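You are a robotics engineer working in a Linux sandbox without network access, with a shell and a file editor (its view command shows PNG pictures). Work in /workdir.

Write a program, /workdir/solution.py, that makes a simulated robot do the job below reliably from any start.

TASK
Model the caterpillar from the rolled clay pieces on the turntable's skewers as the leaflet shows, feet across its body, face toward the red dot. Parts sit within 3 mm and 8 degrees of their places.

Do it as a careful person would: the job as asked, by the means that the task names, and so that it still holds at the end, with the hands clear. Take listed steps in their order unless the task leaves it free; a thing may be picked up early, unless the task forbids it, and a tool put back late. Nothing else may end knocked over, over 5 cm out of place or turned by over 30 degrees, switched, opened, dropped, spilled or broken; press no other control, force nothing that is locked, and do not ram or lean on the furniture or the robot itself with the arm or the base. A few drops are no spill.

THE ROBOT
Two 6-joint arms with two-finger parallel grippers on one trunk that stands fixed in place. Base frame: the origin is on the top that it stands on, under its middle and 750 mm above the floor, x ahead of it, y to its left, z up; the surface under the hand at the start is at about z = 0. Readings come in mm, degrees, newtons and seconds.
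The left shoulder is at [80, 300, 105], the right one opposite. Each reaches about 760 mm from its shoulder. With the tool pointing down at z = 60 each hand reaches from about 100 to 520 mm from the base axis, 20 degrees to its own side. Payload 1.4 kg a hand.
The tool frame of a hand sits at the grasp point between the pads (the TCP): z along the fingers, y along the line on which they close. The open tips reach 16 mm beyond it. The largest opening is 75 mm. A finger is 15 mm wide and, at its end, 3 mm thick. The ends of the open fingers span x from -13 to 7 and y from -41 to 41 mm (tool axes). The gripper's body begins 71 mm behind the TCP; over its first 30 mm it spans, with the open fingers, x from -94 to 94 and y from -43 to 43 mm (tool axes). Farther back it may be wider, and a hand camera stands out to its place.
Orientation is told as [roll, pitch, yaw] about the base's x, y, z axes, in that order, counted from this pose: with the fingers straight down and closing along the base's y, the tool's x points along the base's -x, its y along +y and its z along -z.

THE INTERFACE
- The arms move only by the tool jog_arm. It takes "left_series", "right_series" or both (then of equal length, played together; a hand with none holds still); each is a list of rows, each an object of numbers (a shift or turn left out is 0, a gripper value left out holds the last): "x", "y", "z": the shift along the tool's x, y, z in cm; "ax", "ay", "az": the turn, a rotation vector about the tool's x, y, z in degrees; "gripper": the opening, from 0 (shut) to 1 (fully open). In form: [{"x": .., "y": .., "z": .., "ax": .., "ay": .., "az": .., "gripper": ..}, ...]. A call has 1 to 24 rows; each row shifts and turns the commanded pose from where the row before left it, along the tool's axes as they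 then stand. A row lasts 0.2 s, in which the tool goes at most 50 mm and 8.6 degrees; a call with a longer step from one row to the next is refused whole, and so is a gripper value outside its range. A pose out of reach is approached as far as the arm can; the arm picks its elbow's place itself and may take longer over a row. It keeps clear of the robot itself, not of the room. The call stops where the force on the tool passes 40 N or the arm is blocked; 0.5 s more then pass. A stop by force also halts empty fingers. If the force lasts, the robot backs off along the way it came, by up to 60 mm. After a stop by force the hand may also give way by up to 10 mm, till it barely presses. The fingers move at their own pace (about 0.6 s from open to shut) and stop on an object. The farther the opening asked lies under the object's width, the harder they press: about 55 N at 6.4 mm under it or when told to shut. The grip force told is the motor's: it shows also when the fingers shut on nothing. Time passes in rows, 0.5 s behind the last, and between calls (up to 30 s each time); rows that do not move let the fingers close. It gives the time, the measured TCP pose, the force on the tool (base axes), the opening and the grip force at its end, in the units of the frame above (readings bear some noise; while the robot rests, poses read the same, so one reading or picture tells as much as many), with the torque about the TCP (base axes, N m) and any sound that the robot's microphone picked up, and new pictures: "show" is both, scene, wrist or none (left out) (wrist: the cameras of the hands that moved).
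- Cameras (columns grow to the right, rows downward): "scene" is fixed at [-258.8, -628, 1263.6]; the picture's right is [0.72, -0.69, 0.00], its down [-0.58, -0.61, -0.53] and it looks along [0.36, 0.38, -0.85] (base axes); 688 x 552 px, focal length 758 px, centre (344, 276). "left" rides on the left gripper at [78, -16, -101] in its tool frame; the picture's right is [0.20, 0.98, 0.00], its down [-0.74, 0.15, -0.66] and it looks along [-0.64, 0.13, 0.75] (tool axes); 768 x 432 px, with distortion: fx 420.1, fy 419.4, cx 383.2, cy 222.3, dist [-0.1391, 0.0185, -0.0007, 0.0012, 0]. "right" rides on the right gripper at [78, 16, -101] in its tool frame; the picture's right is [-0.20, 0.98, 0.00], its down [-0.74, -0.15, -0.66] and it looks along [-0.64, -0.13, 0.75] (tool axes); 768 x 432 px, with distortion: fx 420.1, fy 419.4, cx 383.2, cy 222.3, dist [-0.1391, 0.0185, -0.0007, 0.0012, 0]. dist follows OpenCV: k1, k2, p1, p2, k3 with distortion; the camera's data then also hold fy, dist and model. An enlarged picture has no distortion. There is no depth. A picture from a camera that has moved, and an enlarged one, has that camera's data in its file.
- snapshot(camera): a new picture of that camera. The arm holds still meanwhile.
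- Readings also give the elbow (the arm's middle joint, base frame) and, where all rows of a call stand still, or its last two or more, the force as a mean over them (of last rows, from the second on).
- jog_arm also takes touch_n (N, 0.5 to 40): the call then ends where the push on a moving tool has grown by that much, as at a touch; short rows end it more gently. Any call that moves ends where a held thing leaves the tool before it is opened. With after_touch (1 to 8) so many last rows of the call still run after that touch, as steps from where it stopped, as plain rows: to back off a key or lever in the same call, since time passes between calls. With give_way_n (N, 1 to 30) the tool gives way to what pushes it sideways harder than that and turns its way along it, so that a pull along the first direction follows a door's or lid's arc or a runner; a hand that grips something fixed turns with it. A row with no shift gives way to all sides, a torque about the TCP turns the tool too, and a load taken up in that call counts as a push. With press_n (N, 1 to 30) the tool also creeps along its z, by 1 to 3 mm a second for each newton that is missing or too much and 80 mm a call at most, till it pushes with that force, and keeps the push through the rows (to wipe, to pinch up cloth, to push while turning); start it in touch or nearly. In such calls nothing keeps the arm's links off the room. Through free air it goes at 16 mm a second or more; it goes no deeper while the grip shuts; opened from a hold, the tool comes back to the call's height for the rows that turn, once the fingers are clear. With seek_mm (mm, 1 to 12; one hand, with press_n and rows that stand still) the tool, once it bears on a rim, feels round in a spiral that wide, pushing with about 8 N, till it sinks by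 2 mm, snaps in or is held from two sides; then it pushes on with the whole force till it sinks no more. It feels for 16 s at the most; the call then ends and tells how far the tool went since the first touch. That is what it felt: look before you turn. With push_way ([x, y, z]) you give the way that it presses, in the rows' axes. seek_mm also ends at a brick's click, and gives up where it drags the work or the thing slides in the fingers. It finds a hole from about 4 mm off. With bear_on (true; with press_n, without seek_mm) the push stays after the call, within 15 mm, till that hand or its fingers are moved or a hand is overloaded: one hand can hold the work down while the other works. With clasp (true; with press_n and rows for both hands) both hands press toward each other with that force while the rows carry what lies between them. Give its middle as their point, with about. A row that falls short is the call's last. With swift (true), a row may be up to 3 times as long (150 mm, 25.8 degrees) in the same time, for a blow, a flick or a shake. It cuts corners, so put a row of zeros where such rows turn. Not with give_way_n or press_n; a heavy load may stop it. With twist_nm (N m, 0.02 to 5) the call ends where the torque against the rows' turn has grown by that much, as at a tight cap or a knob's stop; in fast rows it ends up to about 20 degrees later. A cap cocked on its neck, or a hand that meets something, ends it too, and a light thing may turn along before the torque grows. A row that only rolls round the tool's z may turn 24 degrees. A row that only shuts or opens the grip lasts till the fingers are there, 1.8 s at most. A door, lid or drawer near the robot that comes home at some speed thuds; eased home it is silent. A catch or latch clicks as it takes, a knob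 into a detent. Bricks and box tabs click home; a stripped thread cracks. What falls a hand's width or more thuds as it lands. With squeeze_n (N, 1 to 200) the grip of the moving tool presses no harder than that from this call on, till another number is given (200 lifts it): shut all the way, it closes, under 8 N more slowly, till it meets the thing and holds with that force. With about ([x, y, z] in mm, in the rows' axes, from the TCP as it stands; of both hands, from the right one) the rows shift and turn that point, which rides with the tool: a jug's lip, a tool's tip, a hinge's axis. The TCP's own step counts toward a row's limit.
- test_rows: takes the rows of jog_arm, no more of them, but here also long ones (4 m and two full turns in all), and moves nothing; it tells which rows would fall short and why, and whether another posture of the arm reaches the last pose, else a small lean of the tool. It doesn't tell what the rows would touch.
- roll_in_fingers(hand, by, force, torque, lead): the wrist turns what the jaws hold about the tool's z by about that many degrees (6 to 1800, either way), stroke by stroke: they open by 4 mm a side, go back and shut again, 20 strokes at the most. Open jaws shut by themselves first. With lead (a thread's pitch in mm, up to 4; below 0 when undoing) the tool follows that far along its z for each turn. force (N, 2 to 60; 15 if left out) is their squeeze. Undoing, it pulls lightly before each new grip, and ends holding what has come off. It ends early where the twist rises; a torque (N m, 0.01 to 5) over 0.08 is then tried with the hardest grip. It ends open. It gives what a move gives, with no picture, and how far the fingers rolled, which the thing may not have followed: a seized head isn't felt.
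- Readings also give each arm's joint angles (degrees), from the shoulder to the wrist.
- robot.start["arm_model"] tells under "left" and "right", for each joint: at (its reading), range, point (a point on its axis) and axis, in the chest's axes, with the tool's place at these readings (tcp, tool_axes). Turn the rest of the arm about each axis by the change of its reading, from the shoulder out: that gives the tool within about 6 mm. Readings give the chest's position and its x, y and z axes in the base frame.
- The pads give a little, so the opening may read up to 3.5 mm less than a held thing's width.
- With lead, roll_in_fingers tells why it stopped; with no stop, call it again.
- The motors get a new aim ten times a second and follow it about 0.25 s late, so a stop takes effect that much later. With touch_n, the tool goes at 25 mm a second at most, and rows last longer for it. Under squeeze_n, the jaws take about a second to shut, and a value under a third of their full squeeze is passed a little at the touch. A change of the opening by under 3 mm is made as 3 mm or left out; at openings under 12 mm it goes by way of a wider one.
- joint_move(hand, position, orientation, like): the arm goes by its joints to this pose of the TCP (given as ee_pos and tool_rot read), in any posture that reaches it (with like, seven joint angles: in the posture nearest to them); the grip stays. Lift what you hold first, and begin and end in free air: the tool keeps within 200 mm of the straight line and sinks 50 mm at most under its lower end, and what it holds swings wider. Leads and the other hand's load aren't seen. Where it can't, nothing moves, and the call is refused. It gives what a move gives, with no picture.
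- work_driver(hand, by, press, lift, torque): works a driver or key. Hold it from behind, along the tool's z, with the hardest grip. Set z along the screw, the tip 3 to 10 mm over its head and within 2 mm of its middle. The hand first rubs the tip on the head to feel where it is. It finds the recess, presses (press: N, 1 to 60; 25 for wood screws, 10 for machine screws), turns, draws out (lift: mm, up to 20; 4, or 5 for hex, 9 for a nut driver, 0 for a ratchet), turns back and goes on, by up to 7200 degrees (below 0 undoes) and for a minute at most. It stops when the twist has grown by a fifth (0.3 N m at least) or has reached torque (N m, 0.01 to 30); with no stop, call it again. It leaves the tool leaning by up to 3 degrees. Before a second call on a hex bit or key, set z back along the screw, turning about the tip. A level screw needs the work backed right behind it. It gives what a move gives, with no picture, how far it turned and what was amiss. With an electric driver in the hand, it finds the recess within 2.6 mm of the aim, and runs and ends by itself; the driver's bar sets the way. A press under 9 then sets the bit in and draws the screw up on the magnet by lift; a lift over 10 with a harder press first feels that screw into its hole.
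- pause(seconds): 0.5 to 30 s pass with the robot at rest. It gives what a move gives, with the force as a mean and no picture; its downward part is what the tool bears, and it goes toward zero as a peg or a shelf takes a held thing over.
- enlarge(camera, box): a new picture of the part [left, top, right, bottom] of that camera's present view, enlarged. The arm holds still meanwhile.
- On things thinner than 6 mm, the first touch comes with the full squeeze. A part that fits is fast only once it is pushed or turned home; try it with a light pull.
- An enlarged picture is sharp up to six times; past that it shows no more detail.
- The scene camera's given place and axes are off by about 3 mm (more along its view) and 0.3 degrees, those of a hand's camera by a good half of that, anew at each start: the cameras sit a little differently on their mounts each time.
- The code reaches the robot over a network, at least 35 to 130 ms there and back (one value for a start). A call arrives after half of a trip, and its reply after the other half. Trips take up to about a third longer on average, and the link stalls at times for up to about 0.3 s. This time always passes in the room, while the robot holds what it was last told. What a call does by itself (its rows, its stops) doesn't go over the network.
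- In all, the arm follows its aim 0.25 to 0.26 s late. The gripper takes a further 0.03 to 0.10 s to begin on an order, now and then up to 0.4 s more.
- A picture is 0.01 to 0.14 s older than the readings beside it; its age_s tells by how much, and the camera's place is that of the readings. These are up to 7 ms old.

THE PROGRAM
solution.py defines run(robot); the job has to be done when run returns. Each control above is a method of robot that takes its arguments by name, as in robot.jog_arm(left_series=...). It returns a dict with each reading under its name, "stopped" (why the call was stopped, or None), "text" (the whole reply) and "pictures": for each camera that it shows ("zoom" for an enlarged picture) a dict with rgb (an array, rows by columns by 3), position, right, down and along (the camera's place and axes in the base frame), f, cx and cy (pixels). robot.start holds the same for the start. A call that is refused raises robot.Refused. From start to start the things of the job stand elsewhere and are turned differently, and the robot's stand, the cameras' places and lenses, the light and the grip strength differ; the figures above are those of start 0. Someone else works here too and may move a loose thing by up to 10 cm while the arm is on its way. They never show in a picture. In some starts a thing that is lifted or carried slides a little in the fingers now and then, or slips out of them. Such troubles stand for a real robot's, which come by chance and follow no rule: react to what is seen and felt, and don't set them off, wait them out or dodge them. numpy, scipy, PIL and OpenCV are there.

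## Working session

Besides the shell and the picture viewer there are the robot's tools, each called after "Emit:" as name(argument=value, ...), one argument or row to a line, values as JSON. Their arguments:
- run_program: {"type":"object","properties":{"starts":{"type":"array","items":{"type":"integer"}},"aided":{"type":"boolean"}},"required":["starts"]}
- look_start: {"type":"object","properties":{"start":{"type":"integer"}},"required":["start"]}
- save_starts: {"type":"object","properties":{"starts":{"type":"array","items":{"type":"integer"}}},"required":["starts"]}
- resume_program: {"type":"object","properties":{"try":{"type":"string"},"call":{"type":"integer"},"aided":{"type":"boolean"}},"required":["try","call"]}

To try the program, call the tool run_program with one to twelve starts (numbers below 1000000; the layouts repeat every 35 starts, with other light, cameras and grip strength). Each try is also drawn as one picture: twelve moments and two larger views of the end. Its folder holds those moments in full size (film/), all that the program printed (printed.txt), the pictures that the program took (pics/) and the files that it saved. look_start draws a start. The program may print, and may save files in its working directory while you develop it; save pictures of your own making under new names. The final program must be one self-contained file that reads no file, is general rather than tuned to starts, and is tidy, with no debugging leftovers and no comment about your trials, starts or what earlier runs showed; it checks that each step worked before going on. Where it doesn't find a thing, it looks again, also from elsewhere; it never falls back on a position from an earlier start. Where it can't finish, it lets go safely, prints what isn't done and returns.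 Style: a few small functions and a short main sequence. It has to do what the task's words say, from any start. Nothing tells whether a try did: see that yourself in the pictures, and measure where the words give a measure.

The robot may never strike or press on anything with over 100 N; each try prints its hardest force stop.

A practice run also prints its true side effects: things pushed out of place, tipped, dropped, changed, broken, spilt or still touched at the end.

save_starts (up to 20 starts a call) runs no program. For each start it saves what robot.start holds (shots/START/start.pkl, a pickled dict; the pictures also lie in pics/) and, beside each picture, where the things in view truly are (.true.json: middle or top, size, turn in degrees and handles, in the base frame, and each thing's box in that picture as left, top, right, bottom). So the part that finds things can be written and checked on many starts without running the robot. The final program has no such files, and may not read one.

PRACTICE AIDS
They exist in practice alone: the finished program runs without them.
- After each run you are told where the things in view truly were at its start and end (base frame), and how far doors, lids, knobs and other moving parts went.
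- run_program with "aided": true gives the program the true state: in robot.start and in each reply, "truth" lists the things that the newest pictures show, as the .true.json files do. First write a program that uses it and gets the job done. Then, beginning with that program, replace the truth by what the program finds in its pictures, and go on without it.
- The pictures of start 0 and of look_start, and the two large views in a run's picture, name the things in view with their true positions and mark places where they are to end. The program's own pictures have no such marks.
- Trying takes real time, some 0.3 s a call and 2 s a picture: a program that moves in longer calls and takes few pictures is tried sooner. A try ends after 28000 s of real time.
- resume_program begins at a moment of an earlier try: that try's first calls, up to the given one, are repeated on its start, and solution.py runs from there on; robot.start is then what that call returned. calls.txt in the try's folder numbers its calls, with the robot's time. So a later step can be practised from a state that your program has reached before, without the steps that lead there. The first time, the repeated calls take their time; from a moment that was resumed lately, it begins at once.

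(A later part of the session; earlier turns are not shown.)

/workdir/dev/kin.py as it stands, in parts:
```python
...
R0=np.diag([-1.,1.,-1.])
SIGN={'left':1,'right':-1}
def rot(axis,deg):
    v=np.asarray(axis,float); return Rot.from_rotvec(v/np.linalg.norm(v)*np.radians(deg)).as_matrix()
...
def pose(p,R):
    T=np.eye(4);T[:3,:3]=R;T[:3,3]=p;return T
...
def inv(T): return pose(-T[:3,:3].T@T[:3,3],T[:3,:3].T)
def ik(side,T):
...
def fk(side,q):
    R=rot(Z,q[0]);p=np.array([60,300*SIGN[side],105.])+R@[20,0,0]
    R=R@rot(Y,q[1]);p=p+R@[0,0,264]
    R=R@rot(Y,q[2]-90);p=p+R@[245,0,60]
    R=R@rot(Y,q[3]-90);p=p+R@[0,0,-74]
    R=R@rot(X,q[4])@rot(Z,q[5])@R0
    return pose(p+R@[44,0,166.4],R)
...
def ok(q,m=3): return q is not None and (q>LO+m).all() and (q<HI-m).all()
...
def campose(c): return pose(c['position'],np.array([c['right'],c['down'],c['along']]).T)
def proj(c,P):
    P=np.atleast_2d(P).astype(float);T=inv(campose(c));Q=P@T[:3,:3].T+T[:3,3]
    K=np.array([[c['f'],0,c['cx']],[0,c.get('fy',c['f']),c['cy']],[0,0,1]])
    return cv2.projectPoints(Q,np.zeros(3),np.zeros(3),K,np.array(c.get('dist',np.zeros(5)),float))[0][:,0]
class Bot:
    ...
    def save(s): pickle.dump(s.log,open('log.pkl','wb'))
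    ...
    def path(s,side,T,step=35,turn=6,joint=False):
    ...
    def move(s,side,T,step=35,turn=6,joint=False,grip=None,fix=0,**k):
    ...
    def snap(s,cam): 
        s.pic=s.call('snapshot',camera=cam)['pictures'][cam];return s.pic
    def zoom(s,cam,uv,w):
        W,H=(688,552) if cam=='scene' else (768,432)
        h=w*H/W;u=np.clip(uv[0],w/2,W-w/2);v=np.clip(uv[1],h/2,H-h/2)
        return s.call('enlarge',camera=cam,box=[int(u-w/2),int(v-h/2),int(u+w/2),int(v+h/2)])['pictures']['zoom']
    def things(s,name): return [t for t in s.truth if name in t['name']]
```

```bash
cd /workdir; cat > dev/montage.py <<'EOF'
import sys,cv2,numpy as np
def montage(files,out,cols=3,w=600,labels=None):
    ims=[]
    for i,f in enumerate(files):
        im=cv2.imread(f) if isinstance(f,str) else f
        im=cv2.resize(im,(w,int(im.shape[0]*w/im.shape[1])),interpolation=cv2.INTER_AREA)
        lab=labels[i] if labels else (f.split('/')[-1][:-4] if isinstance(f,str) else '')
        cv2.putText(im,lab,(3,16),0,0.5,(0,0,0),3);cv2.putText(im,lab,(3,16),0,0.5,(0,255,255),1)
        ims.append(im)
    h=max(i.shape[0] for i in ims)
    ims=[np.pad(i,((0,h-i.shape[0]),(0,0),(0,0))) for i in ims]
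    while len(ims)%cols: ims.append(ims[0]*0)
    cv2.imwrite(out,np.vstack([np.hstack(ims[i:i+cols]) for i in range(0,len(ims),cols)]))
if __name__=='__main__': montage(sys.argv[4:],sys.argv[1],int(sys.argv[2]),int(sys.argv[3]))
EOF
python3 dev/montage.py viz/m.png 3 560 runs/006_start19/close*.png runs/006_start18/close_brown* runs/006_start18/close_pair* runs/006_start18/close_green* runs/006_start18/close_red* runs/006_start3/close_grey* runs/006_start18/close_grey*;  python3 dev/montage.py viz/m2.png 4 340 runs/006_start3/film/0[0-7]*.png; ls runs/006_start19/pics/*.png | tail -9
```

```text
runs/006_start19/pics/034_zoom.png
runs/006_start19/pics/035_zoom.png
runs/006_start19/pics/036_zoom.png
runs/006_start19/pics/037_zoom.png
runs/006_start19/pics/038_zoom.png
runs/006_start19/pics/039_zoom.png
runs/006_start19/pics/040_zoom.png
runs/006_start19/pics/041_zoom.png
runs/006_start19/pics/042_zoom.png
```

View /workdir/viz/m.png

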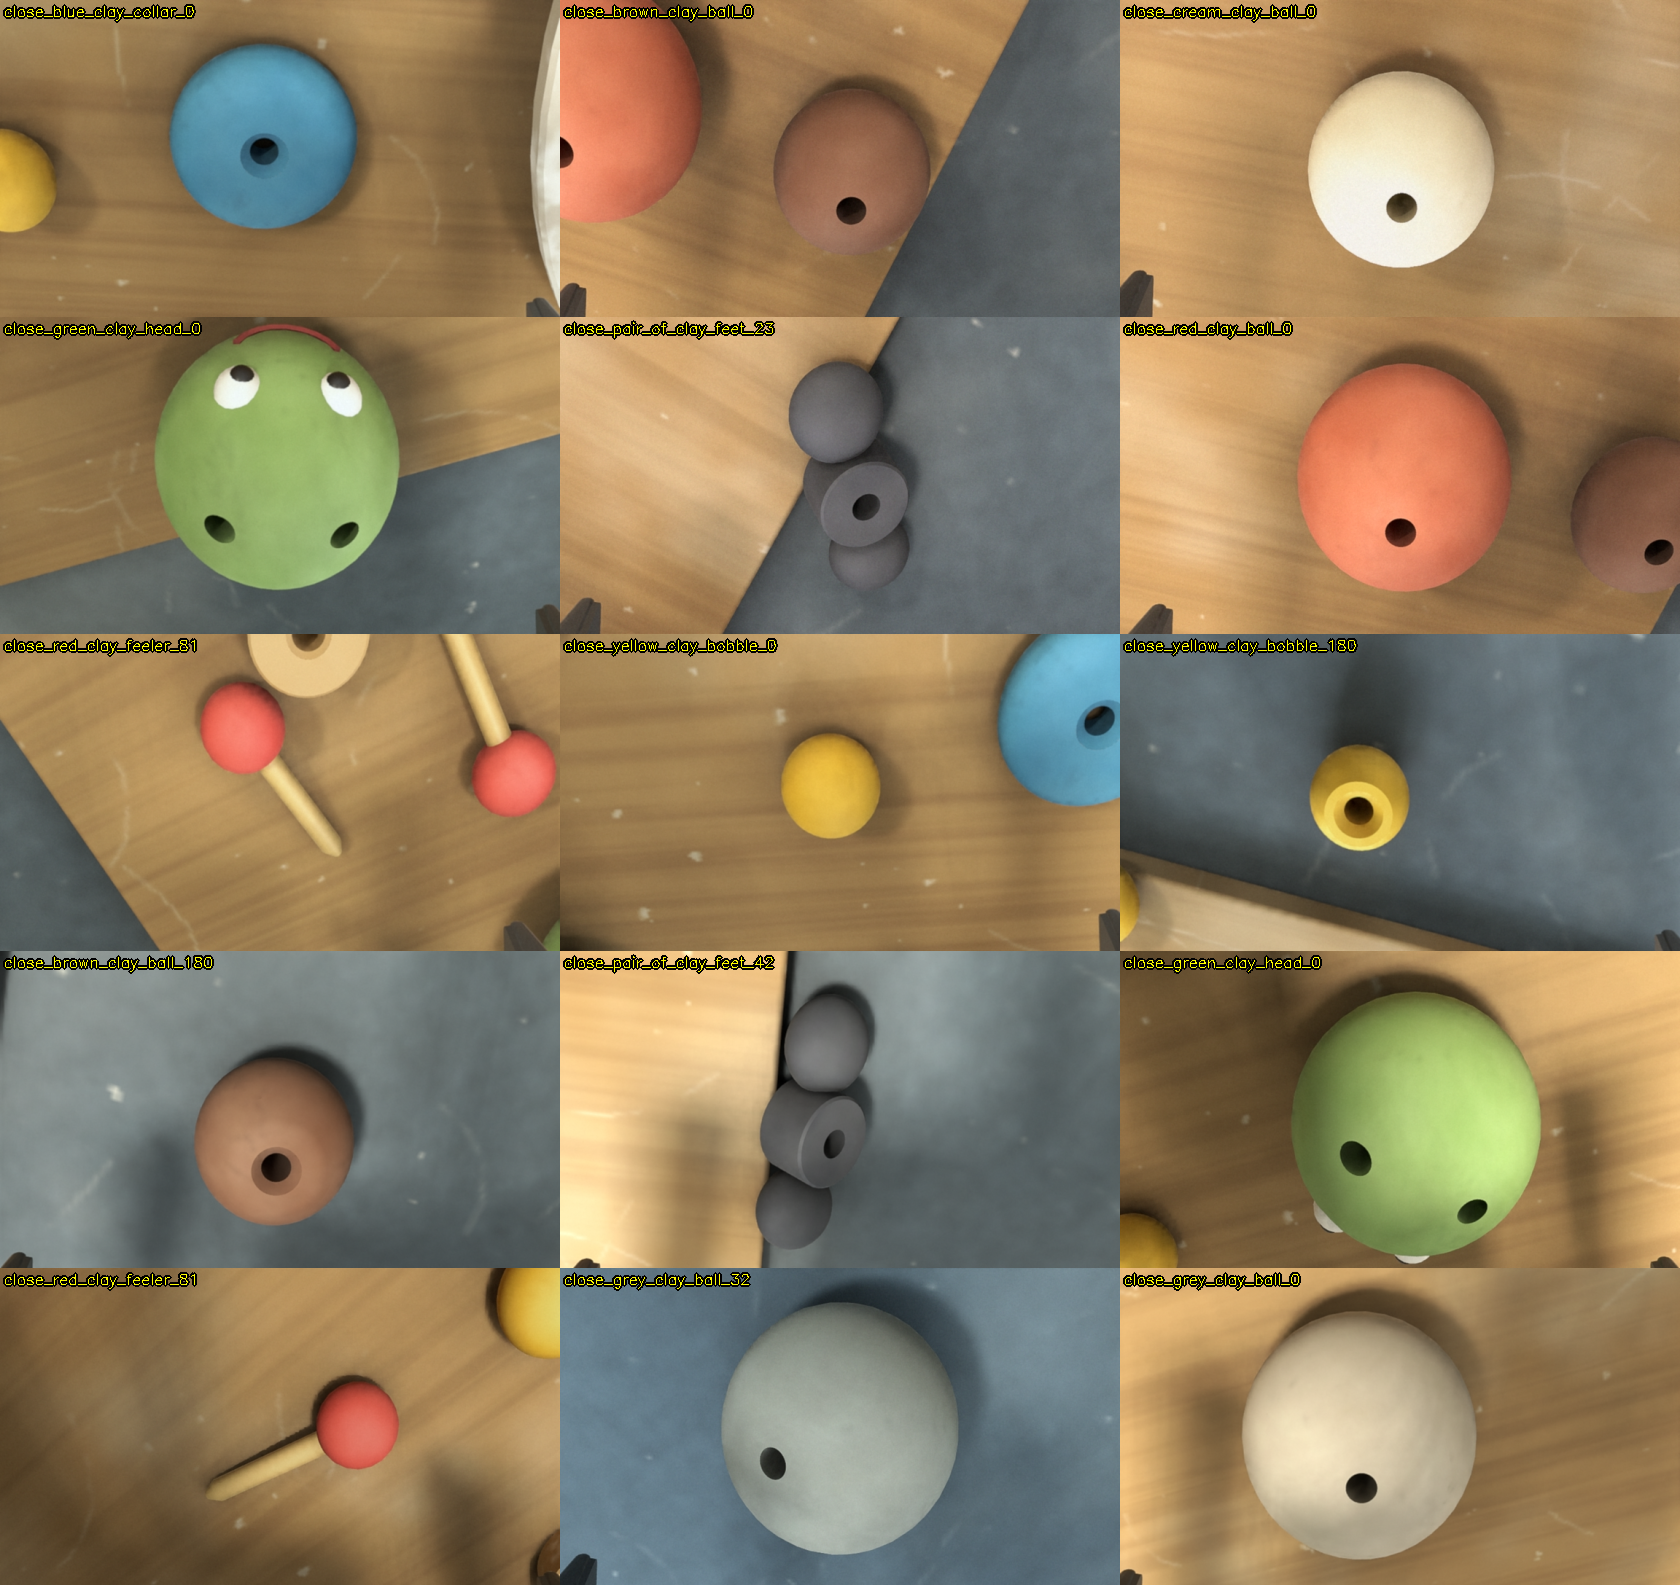

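View /workdir/viz/m2.png

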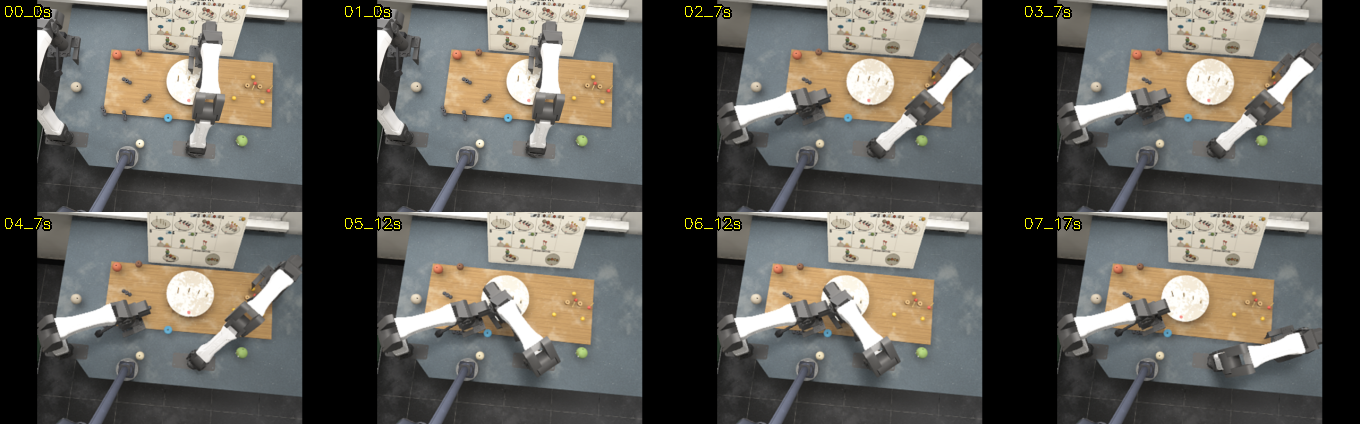

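```bash
cd /workdir; python3 dev/montage.py viz/m.png 3 600 runs/006_start19/pics/03[4-9]_zoom.png runs/006_start19/pics/040_zoom.png runs/006_start18/pics/03[78]_zoom.png; ls runs/006_start18/pics/*.png | tail -3
```

```text
runs/006_start18/pics/036_zoom.png
runs/006_start18/pics/037_zoom.png
runs/006_start18/pics/038_zoom.png
```

View /workdir/viz/m.png

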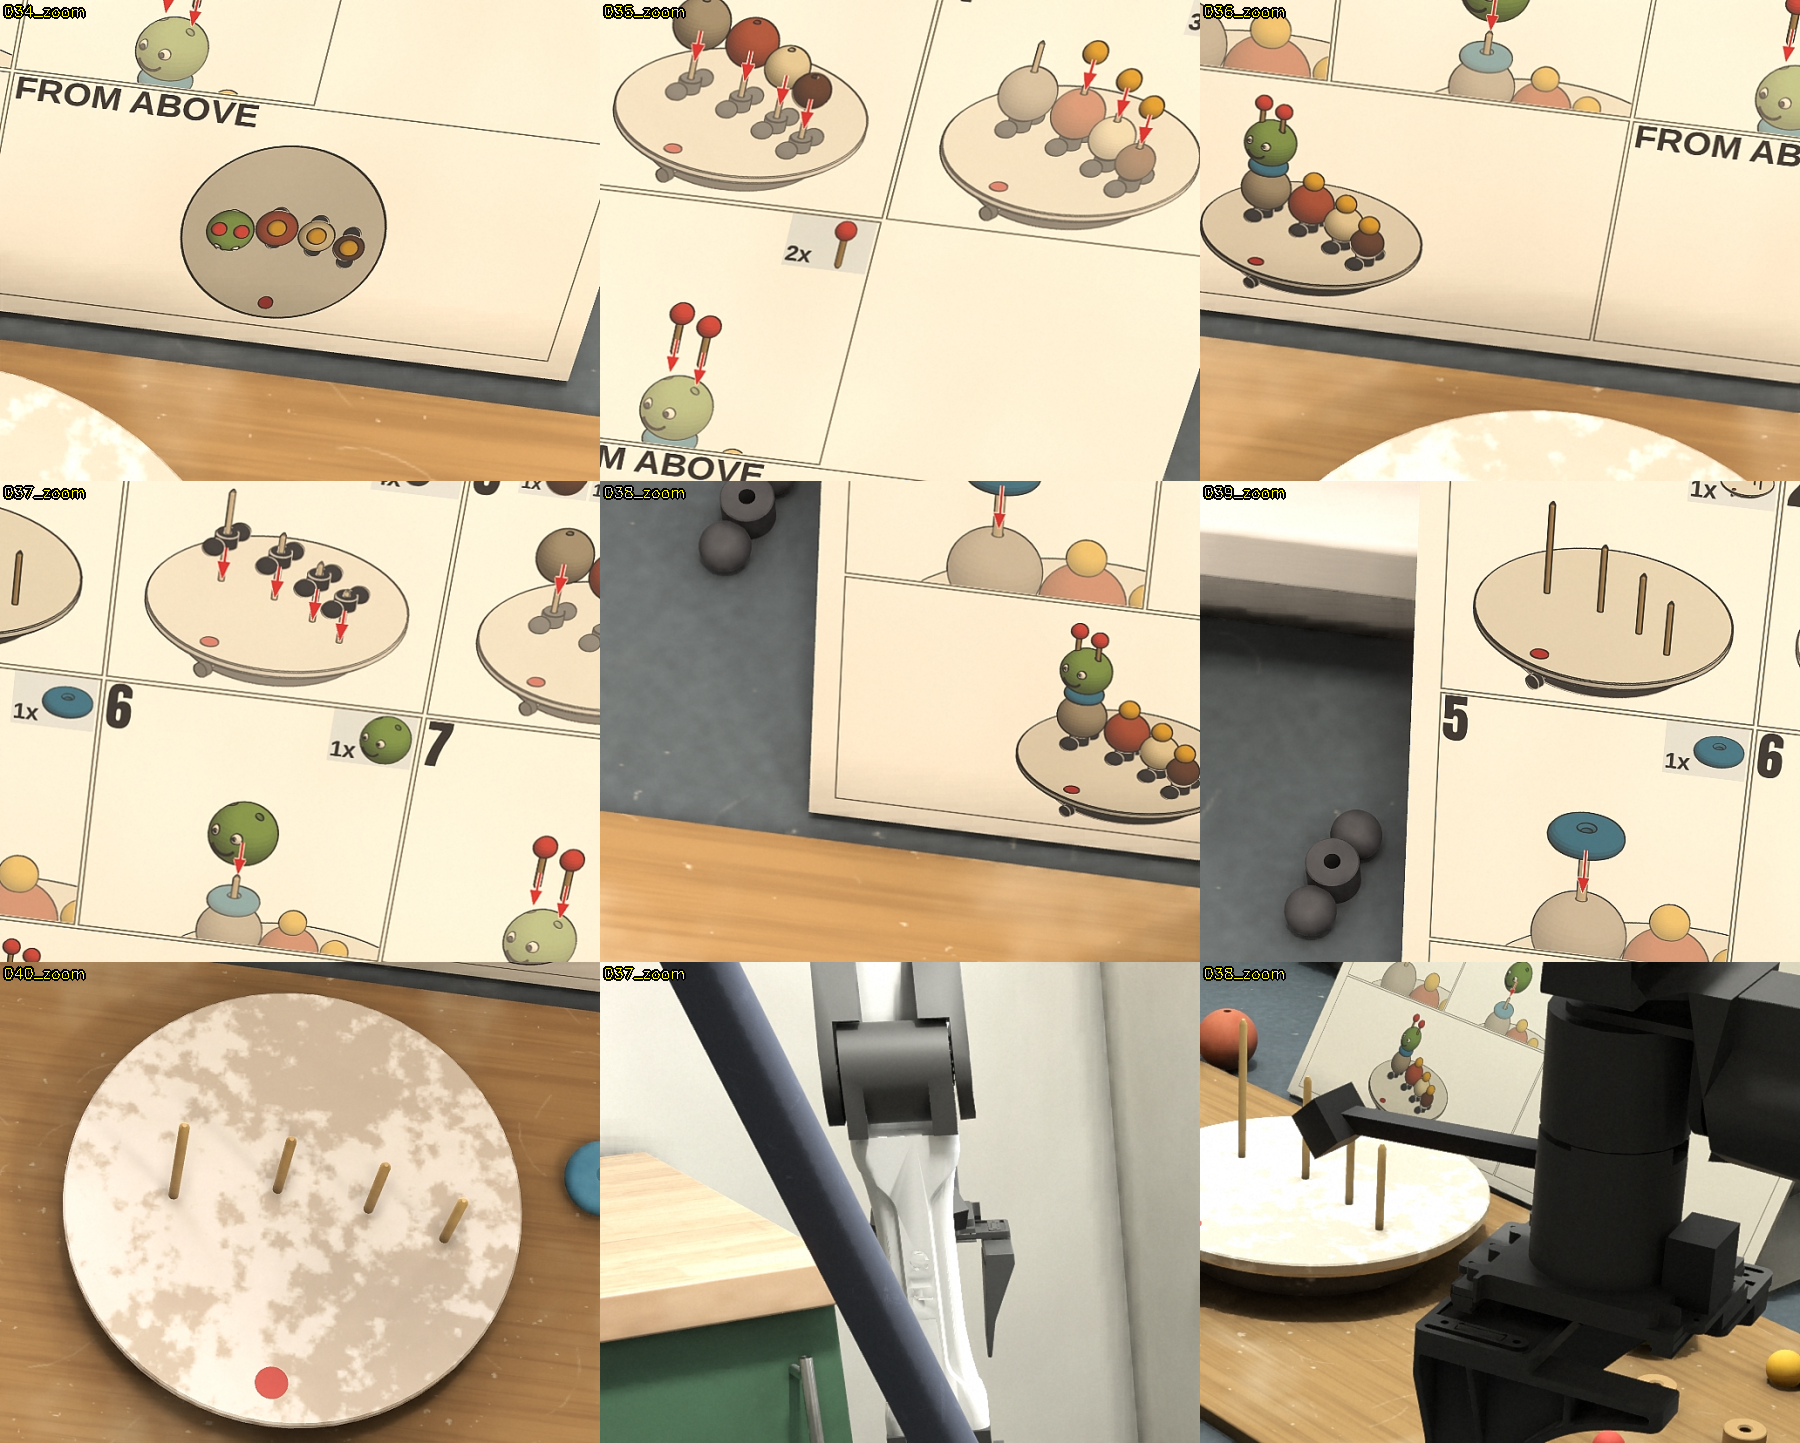

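```bash
cd /workdir; cat > /tmp/main.py <<'EOF'
def run(robot):
    b=Bot(robot)
    c=robot.start['pictures']['scene']
    tt=np.array(b.things('turntable')[0]['centre'])
    b.move('left',fk('left',[40,0,100,80,0,0]),joint=True)
    # gripper views
    P=np.array([380,-480,230.])
    v=P-c['position'];v/=np.linalg.norm(v);az=np.degrees(np.arctan2(v[1],v[0]));el=np.degrees(np.arcsin(-v[2]))
    print(az,el)
    Ts=[]
    for k,(roll,g) in enumerate(((0,1),(90,1),(0,0),(90,0))):
        R=rot(Z,az)@rot(Y,-el)@R0@rot(Z,roll)
        T=pose(P,R);print(ik('right',T))
        b.move('right',T,joint=True,grip=g,fix=1)
        z=b.zoom('scene',proj(c,P-R[:,2]*110)[0],300)
        pickle.dump((z,b.T('right')),open(f'grip{k}.pkl','wb'))
        b.snap('right')
    b.move('right',pose([300,-330,200],rot(Y,-25)@R0),joint=True,grip=1)
    for k,(p,azz,t) in enumerate((([330,-290,200],10,25),([400,-300,180],0,30),([300,-220,200],0,20),([300,-340,200],30,20))):
        T=pose(p,rot(Z,azz)@rot(Y,-t)@R0)
        b.move('right',T,joint=True)
        pic=b.snap('right')
        z=b.zoom('right',proj(pic,[520,tt[1]+36-105,45])[0],200)
        pickle.dump(z,open(f'leaf{k}.pkl','wb'))
    b.move('right',fk('right',[-40,0,100,80,0,0]),joint=True)
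    z=b.zoom('scene',proj(c,tt)[0],190)
    pickle.dump(z,open(f'tt.pkl','wb'))
    b.save()
EOF
cat dev/kin.py /tmp/main.py > solution.py
```

```text
(no output)
```

Emit:
run_program(
  starts=[24],
  aided=true,
)

```text
start 24: the program ran to its end; ended at 27 s after 32 calls; force stops 0; side effects: none; picture: runs/007_start24/film.png
truly, at the start (base frame, mm): modelling turntable middle [376.0, -256.0, 74.0], turned -90.0 degrees; pair of clay feet middle [344.0, 151.0, 14.0], turned 158.0 degrees; grey clay ball middle [288.0, 81.0, 34.0], turned 132.0 degrees; pair of clay feet middle [455.0, 131.0, 17.0], turned 158.0 degrees; red clay ball middle [176.0, 2.0, 22.0], turned -46.0 degrees; yellow clay bobble middle [456.0, -423.0, 19.0], turned 20.0 degrees; pair of clay feet middle [279.0, 181.0, 7.0], turned -51.0 degrees; cream clay ball middle [431.0, -42.0, 29.0], turned -120.0 degrees; yellow clay bobble middle [304.0, -655.0, 19.0], turned 95.0 degrees; brown clay ball middle [405.0, 139.0, 25.0], turned -73.0 degrees; yellow clay bobble middle [266.0, -470.0, 19.0], turned 160.0 degrees; blue clay collar middle [191.0, -415.0, 13.0], turned 119.0 degrees; green clay head middle [329.0, -592.0, 35.0], turned 61.0 degrees; red clay feeler middle [476.0, -543.0, 16.0], turned -90.0 degrees; red clay feeler middle [188.0, -569.0, 11.0], turned -127.0 degrees; caterpillar ware board middle [356.0, -256.0, 12.0], turned -90.0 degrees
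truly, at the end (base frame, mm): modelling turntable middle [376.0, -256.0, 74.0], turned -90.0 degrees; grey clay ball middle [288.0, 81.0, 34.0], turned 132.0 degrees; pair of clay feet middle [455.0, 131.0, 17.0], turned 158.0 degrees; red clay ball middle [176.0, 2.0, 22.0], turned -46.0 degrees; yellow clay bobble middle [456.0, -423.0, 19.0], turned 20.0 degrees; pair of clay feet middle [279.0, 181.0, 7.0], turned -51.0 degrees; cream clay ball middle [431.0, -42.0, 29.0], turned -120.0 degrees; yellow clay bobble middle [304.0, -655.0, 19.0], turned 95.0 degrees; brown clay ball middle [405.0, 139.0, 25.0], turned -73.0 degrees; yellow clay bobble middle [266.0, -470.0, 19.0], turned 160.0 degrees; blue clay collar middle [191.0, -415.0, 13.0], turned 119.0 degrees; green clay head middle [329.0, -592.0, 35.0], turned 61.0 degrees; red clay feeler middle [476.0, -543.0, 16.0], turned -90.0 degrees; red clay feeler middle [188.0, -569.0, 11.0], turned -127.0 degrees; caterpillar ware board middle [356.0, -256.0, 12.0], turned -90.0 degrees; caterpillar leaflet middle [622.0, -276.0, 133.0], turned -89.0 degrees
29.456657866782777 28.864900655924867
[-35.27  18.9   57.93  89.92  25.88  61.67]
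UNREACHABLE right [ 380. -480.  230.] [-35.27  18.9   57.93  89.92  25.88  61.67]
UNREACHABLE right [ 380. -480.  230.] [-35.27  18.9   57.93  89.92  25.88  61.67]
[-43.5   25.49  53.55  91.78  27.49 -19.29]
UNREACHABLE right [ 380. -480.  230.] [-43.5   25.49  53.55  91.78  27.49 -19.29]
UNREACHABLE right [ 380. -480.  230.] [-43.5   25.49  53.55  91.78  27.49 -19.29]
[-35.27  18.9   57.93  89.92  25.88  61.67]
UNREACHABLE right [ 380. -480.  230.] [-35.27  18.9   57.93  89.92  25.88  61.67]
UNREACHABLE right [ 380. -480.  230.] [-35.27  18.9   57.93  89.92  25.88  61.67]
[-43.5   25.49  53.55  91.78  27.49 -19.29]
UNREACHABLE right [ 380. -480.  230.] [-43.5   25.49  53.55  91.78  27.49 -19.29]
UNREACHABLE right [ 380. -480.  230.] [-43.5   25.49  53.55  91.78  27.49 -19.29]
```

```bash
cd /workdir; cat > /tmp/d.py <<'EOF'
import sys;sys.path.insert(0,'/workdir/dev')
from kin import *
from montage import montage
ims=[]
for k in range(4):
    z,T=pickle.load(open(f'runs/007_start24/grip{k}.pkl','rb'))
    im=(255*(z['rgb'][:,:,::-1]/255.)**0.55).astype(np.uint8).copy()
    v=T[:3,:3].T@z['along']
    ax=0 if abs(v[0])<abs(v[1]) else 1
    for a in range(-120,121,20):
        for zz in range(-280,21,20):
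            p=np.zeros(3);p[ax]=a;p[2]=zz
            if ax==1:p[0]=-20
            u=proj(z,T[:3,:3]@p+T[:3,3])[0]
            cv2.circle(im,tuple(map(int,u)),2 if a and zz%100 else 3,(0,0,255) if a and zz%100 else (0,255,0),-1)
    ims.append(im)
    print(k,ax,v)
for k in (0,1):
    ims.append(pickle.load(open(f'runs/007_start24/leaf{k}.pkl','rb'))['rgb'][:,:,::-1].copy())
montage(ims,'viz/m.png',2,688)
EOF
python3 /tmp/d.py
```

```text
0 1 [-0.43  0.26  0.87]
1 0 [-0.15  0.48  0.87]
2 1 [-0.38  0.32  0.87]
3 0 [-0.08  0.49  0.87]
```

View /workdir/viz/m.png

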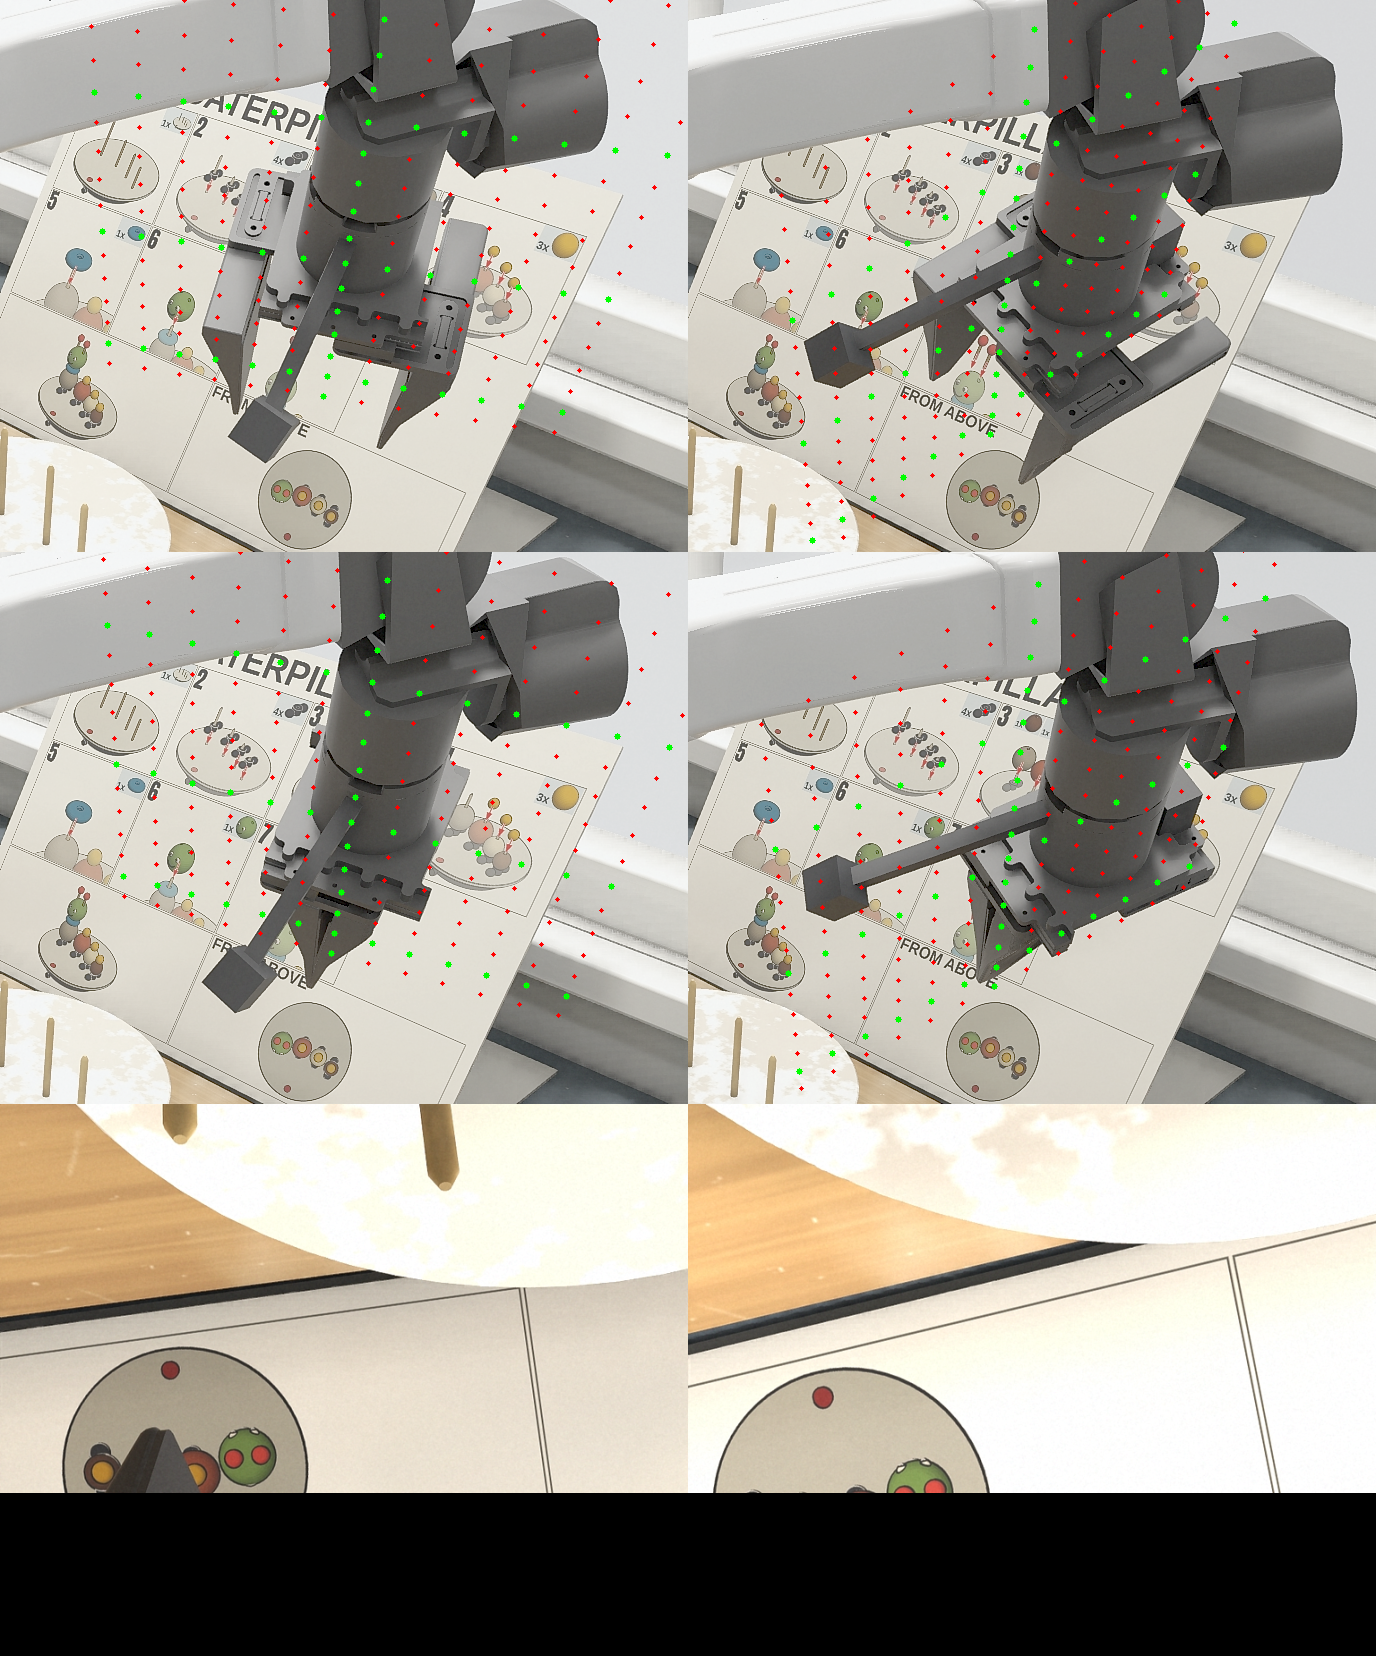

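```bash
cd /workdir; cat > /tmp/d.py <<'EOF'
import sys,json;sys.path.insert(0,'/workdir/dev')
from kin import *
from montage import montage
from scipy.optimize import least_squares
# rectify via panel lines + circle, start 19 picture 034 (undistorted pinhole)
im=cv2.imread('runs/006_start19/pics/034_zoom.png');c=json.load(open('runs/006_start19/pics/034_zoom.json'))
c={k:np.array(v) if isinstance(v,list) else v for k,v in c.items()}
g=cv2.cvtColor(im,cv2.COLOR_BGR2GRAY)
m=(g<205).astype(np.uint8);m=cv2.morphologyEx(m,cv2.MORPH_OPEN,np.ones((7,7)))
n,l=cv2.connectedComponents(m);cnt=max(cv2.findContours((l==l[230,330]).astype(np.uint8),0,1)[0],key=len)[:,0].astype(float)
C=campose(c)
def back(uv,n):
    d=np.c_[(uv[:,0]-c['cx'])/c['f'],(uv[:,1]-c['cy'])/c['f'],np.ones(len(uv))]@C[:3,:3].T
    t=((np.array([530,-60,50])-C[:3,3])@n)/(d@n);return C[:3,3]+d*t[:,None]
def frame(p): return rot(Z,p[1])@rot(Y,-p[0])
def res(p):
    F=frame(p);Q=back(cnt,F[:,2])@F;return np.hypot(Q[:,0]-p[2],Q[:,1]-p[3])-p[4]
F=frame([60,0]);Q=back(cnt,F[:,2])@F
s=least_squares(res,[60,0,*Q[:,:2].mean(0),35]);print(s.x,np.std(s.fun))
F=frame(s.x);h=(back(cnt,F[:,2])@F)[:,2].mean()
N=1000;k=s.x[4]*2.1/N
v,u=np.mgrid[:N,:N]
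P=np.stack([s.x[2]-(v-N/2)*k,s.x[3]-(u-N/2)*k,np.full((N,N),h)],-1).reshape(-1,3)@F.T
uv=proj(c,P).reshape(N,N,2).astype(np.float32)
out=cv2.remap(im,uv[...,0],uv[...,1],cv2.INTER_CUBIC)
for y in (400,500,600): cv2.line(out,(0,y),(N,y),(255,0,0),1)
for x in range(100,1000,100): cv2.line(out,(x,350),(x,650),(255,0,0),1)
cv2.imwrite('viz/m.png',out)
EOF
python3 /tmp/d.py
```

```text
[  61.      0.49  319.29 -117.88   33.54] 0.32055376081266823
```

View /workdir/viz/m.png

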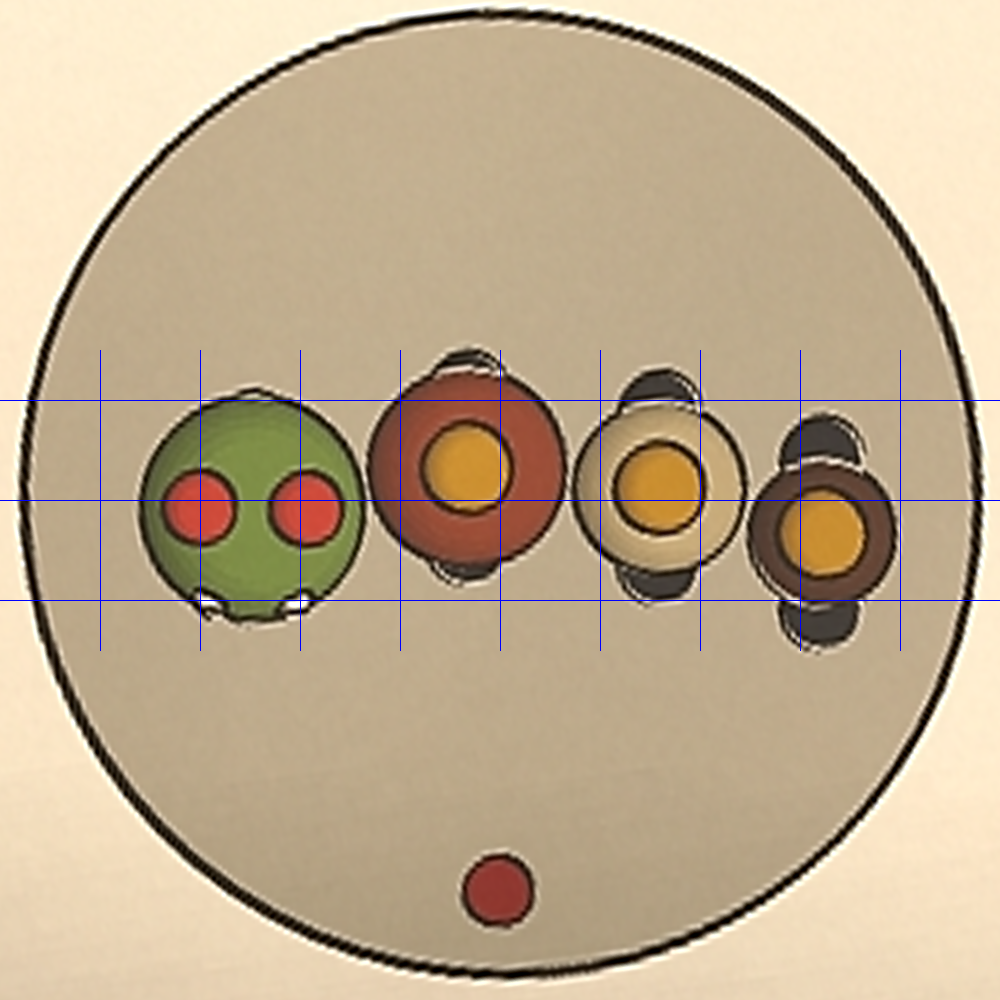

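```bash
cd /workdir
cat > /tmp/main.py <<'EOF'
def run(robot):
    b=Bot(robot);rng=np.random.default_rng(1)
    tt=np.array(b.things('turntable')[0]['centre'])
    for side in SIGN: b.move(side,fk(side,[45*SIGN[side],0,80,82,0,0]),joint=True)
    c=robot.start['pictures']['scene']
    b.zoom('scene',proj(c,tt)[0],170)
    for side in SIGN:
        n=0
        while n<26:
            base=np.array([60,300*SIGN[side]]);az0=np.degrees(np.arctan2(tt[1]-base[1],tt[0]-base[0]))
            R=rot(Z,az0+rng.uniform(-50,50))@rot(Y,-rng.uniform(0,45))@rot(X,rng.uniform(-25,25))@R0@rot(Z,rng.uniform(-40,40))
            p=np.array([tt[0]+rng.uniform(-90,40),tt[1]+rng.uniform(-90,90),rng.uniform(180,230)])
            T=pose(p,R)
            if not ok(ik(side,T),4): continue
            C=T@b.mount[side];Q=(inv(C)@[tt[0],tt[1],70,1])[:3]
            if abs(Q[0]/Q[2])>0.3 or not -0.33<Q[1]/Q[2]<0.0 or C[2,3]<190: continue
            if min(t[2,3] for t in b.path(side,T,joint=True))<172: continue
            b.move(side,T,joint=True);b.snap(side);n+=1
            if n%13==0:
                for d in ([6,0,0],[-6,0,0],[0,6,0],[0,-6,0],[0,0,6],[0,0,-6]):
                    T=b.T(side);b.move(side,pose(T[:3,3]+d,T[:3,:3]));b.snap(side)
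        b.move(side,fk(side,[45*SIGN[side],0,80,82,0,0]),joint=True)
    b.save()
EOF
cat dev/kin.py /tmp/main.py > solution.py
```

```text
(no output)
```

Emit:
run_program(
  starts=[22,25,19],
  aided=true,
)

```text
start 22: the program ran to its end; ended at 156 s after 158 calls; force stops 0; side effects: none; picture: runs/008_start22/film.png
truly, at the start (base frame, mm): modelling turntable middle [376.0, 44.0, 74.0], turned -90.0 degrees; pair of clay feet middle [241.0, 290.0, 17.0], turned 4.0 degrees; grey clay ball middle [474.0, 409.0, 34.0], turned -17.0 degrees; pair of clay feet middle [350.0, 329.0, 17.0], turned 153.0 degrees; red clay ball middle [367.0, 441.0, 32.0], turned 142.0 degrees; pair of clay feet middle [380.0, 544.0, 7.0], turned 18.0 degrees; cream clay ball middle [430.0, 269.0, 29.0], turned 60.0 degrees; yellow clay bobble middle [201.0, -328.0, 19.0], turned 85.0 degrees; pair of clay feet middle [568.0, 335.0, 7.0], turned 96.0 degrees; brown clay ball middle [131.0, 240.0, 15.0], turned -83.0 degrees; yellow clay bobble middle [225.0, -273.0, 19.0], turned -123.0 degrees; blue clay collar middle [448.0, -272.0, 16.0], turned 8.0 degrees; green clay head middle [174.0, -59.0, 25.0], turned -125.0 degrees; red clay feeler middle [454.0, -165.0, 16.0], turned -149.0 degrees; red clay feeler middle [355.0, -176.0, 16.0], turned -76.0 degrees; caterpillar ware board middle [356.0, 44.0, 12.0], turned -90.0 degrees
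truly, at the end (base frame, mm): modelling turntable middle [376.0, 44.0, 74.0], turned -90.0 degrees; pair of clay feet middle [241.0, 290.0, 17.0], turned 4.0 degrees; grey clay ball middle [474.0, 409.0, 34.0], turned -17.0 degrees; pair of clay feet middle [350.0, 329.0, 17.0], turned 153.0 degrees; red clay ball middle [367.0, 441.0, 32.0], turned 142.0 degrees; pair of clay feet middle [380.0, 544.0, 7.0], turned 18.0 degrees; cream clay ball middle [430.0, 269.0, 29.0], turned 60.0 degrees; yellow clay bobble middle [201.0, -328.0, 19.0], turned 85.0 degrees; pair of clay feet middle [568.0, 335.0, 7.0], turned 96.0 degrees; brown clay ball middle [131.0, 240.0, 15.0], turned -83.0 degrees; yellow clay bobble middle [225.0, -273.0, 19.0], turned -123.0 degrees; blue clay collar middle [448.0, -272.0, 16.0], turned 8.0 degrees; green clay head middle [174.0, -59.0, 25.0], turned -125.0 degrees; red clay feeler middle [454.0, -165.0, 16.0], turned -149.0 degrees; red clay feeler middle [355.0, -176.0, 16.0], turned -76.0 degrees

start 25: the program ran to its end; ended at 163 s after 158 calls; force stops 0; side effects: none; picture: runs/008_start25/film.png
truly, at the start (base frame, mm): modelling turntable middle [375.0, -41.0, 74.0], turned -90.0 degrees; pair of clay feet middle [480.0, 212.0, 17.0], turned -5.0 degrees; pair of clay feet middle [204.0, -71.0, 17.0], turned -73.0 degrees; red clay ball middle [302.0, 350.0, 32.0], turned 114.0 degrees; yellow clay bobble middle [458.0, -234.0, 19.0], turned 30.0 degrees; pair of clay feet middle [220.0, 348.0, 17.0], turned 64.0 degrees; cream clay ball middle [360.0, 258.0, 29.0], turned 7.0 degrees; yellow clay bobble middle [288.0, -278.0, 19.0], turned -109.0 degrees; pair of clay feet middle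 [355.0, 341.0, 17.0], turned -8.0 degrees; brown clay ball middle [108.0, 89.0, 17.0], turned 86.0 degrees; yellow clay bobble middle [398.0, -222.0, 19.0], turned -2.0 degrees; blue clay collar middle [249.0, -381.0, 16.0], turned 55.0 degrees; green clay head middle [174.0, -246.0, 25.0], turned 92.0 degrees; red clay feeler middle [206.0, -396.0, 16.0], turned -135.0 degrees; red clay feeler middle [327.0, -374.0, 16.0], turned 68.0 degrees; caterpillar ware board middle [355.0, -41.0, 12.0], turned -90.0 degrees
truly, at the end (base frame, mm): modelling turntable middle [375.0, -41.0, 74.0], turned -90.0 degrees; pair of clay feet middle [480.0, 212.0, 17.0], turned -5.0 degrees; pair of clay feet middle [204.0, -71.0, 17.0], turned -73.0 degrees; yellow clay bobble middle [458.0, -234.0, 19.0], turned 30.0 degrees; pair of clay feet middle [220.0, 348.0, 17.0], turned 64.0 degrees; cream clay ball middle [360.0, 258.0, 29.0], turned 7.0 degrees; yellow clay bobble middle [288.0, -278.0, 19.0], turned -109.0 degrees; brown clay ball middle [108.0, 89.0, 17.0], turned 86.0 degrees; yellow clay bobble middle [398.0, -222.0, 19.0], turned -2.0 degrees; blue clay collar middle [249.0, -381.0, 16.0], turned 55.0 degrees; green clay head middle [174.0, -246.0, 25.0], turned 92.0 degrees; red clay feeler middle [206.0, -396.0, 16.0], turned -135.0 degrees; red clay feeler middle [327.0, -374.0, 16.0], turned 68.0 degrees

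start 19: the program ran to its end; ended at 156 s after 158 calls; force stops 0; side effects: none; picture: runs/008_start19/film.png
truly, at the start (base frame, mm): modelling turntable middle [371.0, -15.0, 74.0], turned -90.0 degrees; pair of clay feet middle [350.0, 208.0, 17.0], turned -125.0 degrees; pair of clay feet middle [357.0, 394.0, 13.0], turned -43.0 degrees; red clay ball middle [439.0, 306.0, 32.0], turned -11.0 degrees; yellow clay bobble middle [427.0, -227.0, 19.0], turned 9.0 degrees; pair of clay feet middle [640.0, 230.0, 7.0], turned 70.0 degrees; cream clay ball middle [283.0, 295.0, 29.0], turned 106.0 degrees; yellow clay bobble middle [195.0, -289.0, 19.0], turned -46.0 degrees; pair of clay feet middle [188.0, 401.0, 12.0], turned -151.0 degrees; brown clay ball middle [436.0, 362.0, 25.0], turned -2.0 degrees; yellow clay bobble middle [157.0, -238.0, 9.0], turned -116.0 degrees; blue clay collar middle [416.0, -172.0, 16.0], turned -85.0 degrees; green clay head middle [480.0, -310.0, 35.0], turned -112.0 degrees; red clay feeler middle [405.0, -367.0, 16.0], turned 73.0 degrees; red clay feeler middle [410.0, -324.0, 16.0], turned -92.0 degrees; caterpillar ware board middle [351.0, -15.0, 12.0], turned -90.0 degrees
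truly, at the end (base frame, mm): modelling turntable middle [371.0, -15.0, 74.0], turned -90.0 degrees; pair of clay feet middle [350.0, 208.0, 17.0], turned -125.0 degrees; grey clay ball middle [250.0, 414.0, 24.0], turned -155.0 degrees; pair of clay feet middle [357.0, 394.0, 13.0], turned -43.0 degrees; red clay ball middle [439.0, 306.0, 32.0], turned -11.0 degrees; yellow clay bobble middle [427.0, -227.0, 19.0], turned 9.0 degrees; pair of clay feet middle [640.0, 230.0, 7.0], turned 70.0 degrees; cream clay ball middle [283.0, 295.0, 29.0], turned 106.0 degrees; yellow clay bobble middle [195.0, -289.0, 19.0], turned -46.0 degrees; pair of clay feet middle [188.0, 401.0, 12.0], turned -151.0 degrees; brown clay ball middle [436.0, 362.0, 25.0], turned -2.0 degrees; yellow clay bobble middle [157.0, -238.0, 9.0], turned -116.0 degrees; blue clay collar middle [416.0, -172.0, 16.0], turned -85.0 degrees; green clay head middle [480.0, -310.0, 35.0], turned -112.0 degrees; red clay feeler middle [405.0, -367.0, 16.0], turned 73.0 degrees; red clay feeler middle [410.0, -324.0, 16.0], turned -92.0 degrees
```

```bash
cd /workdir; cat > dev/data.py <<'EOF'
from kin import *
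import glob,json
def load(run):
    log=pickle.load(open(f'{run}/log.pkl','rb'))
    files=sorted(glob.glob(f'{run}/pics/*.png'));files=[f for f in files if not f.split('/')[-1].startswith('000')]
    out=[];i=0
    for e in log:
        for c,p in e['pics'].items():
            p=dict(p);p['file']=files[i];i+=1;p['cam']=e['args'].get('camera',c);p['read']=e['last'];p['truth']=e.get('truth');p['n']=e['n'];out.append(p)
    return out
def img(p): return cv2.imread(p['file'])[:,:,::-1].copy()
EOF
cat > /tmp/d.py <<'EOF'
import sys,json;sys.path.insert(0,'/workdir/dev')
from data import *
from montage import montage
P=load('runs/008_start22');print(len(P),[p['file'][-14:] for p in P[:4]])
T=pose([376,44,44],rot(Z,-90))
SK=[(-57.5,-3.5,94),(-7.9,6.3,66),(36.9,1.6,59),(74.5,-8.8,53)]
ims=[]
for p in [P[0]]+P[1::10]:
    im=img(p)[:,:,::-1].copy()
    a=np.linspace(0,6.28,60)
    pts=[np.c_[110*np.cos(a),110*np.sin(a),0*a],[[0,-92,0]]]+[[[x,y,0],[x,y,h]] for x,y,h in SK]
    for u in proj(p,np.vstack(pts)@T[:3,:3].T+T[:3,3]): cv2.circle(im,tuple(map(int,u)),2,(255,0,0),-1)
    ims.append(im)
montage(ims,'viz/m.png',3,600)
EOF
python3 /tmp/d.py
```

```text
77 ['s/003_zoom.png', 's/006_left.png', 's/008_left.png', 's/011_left.png']
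```

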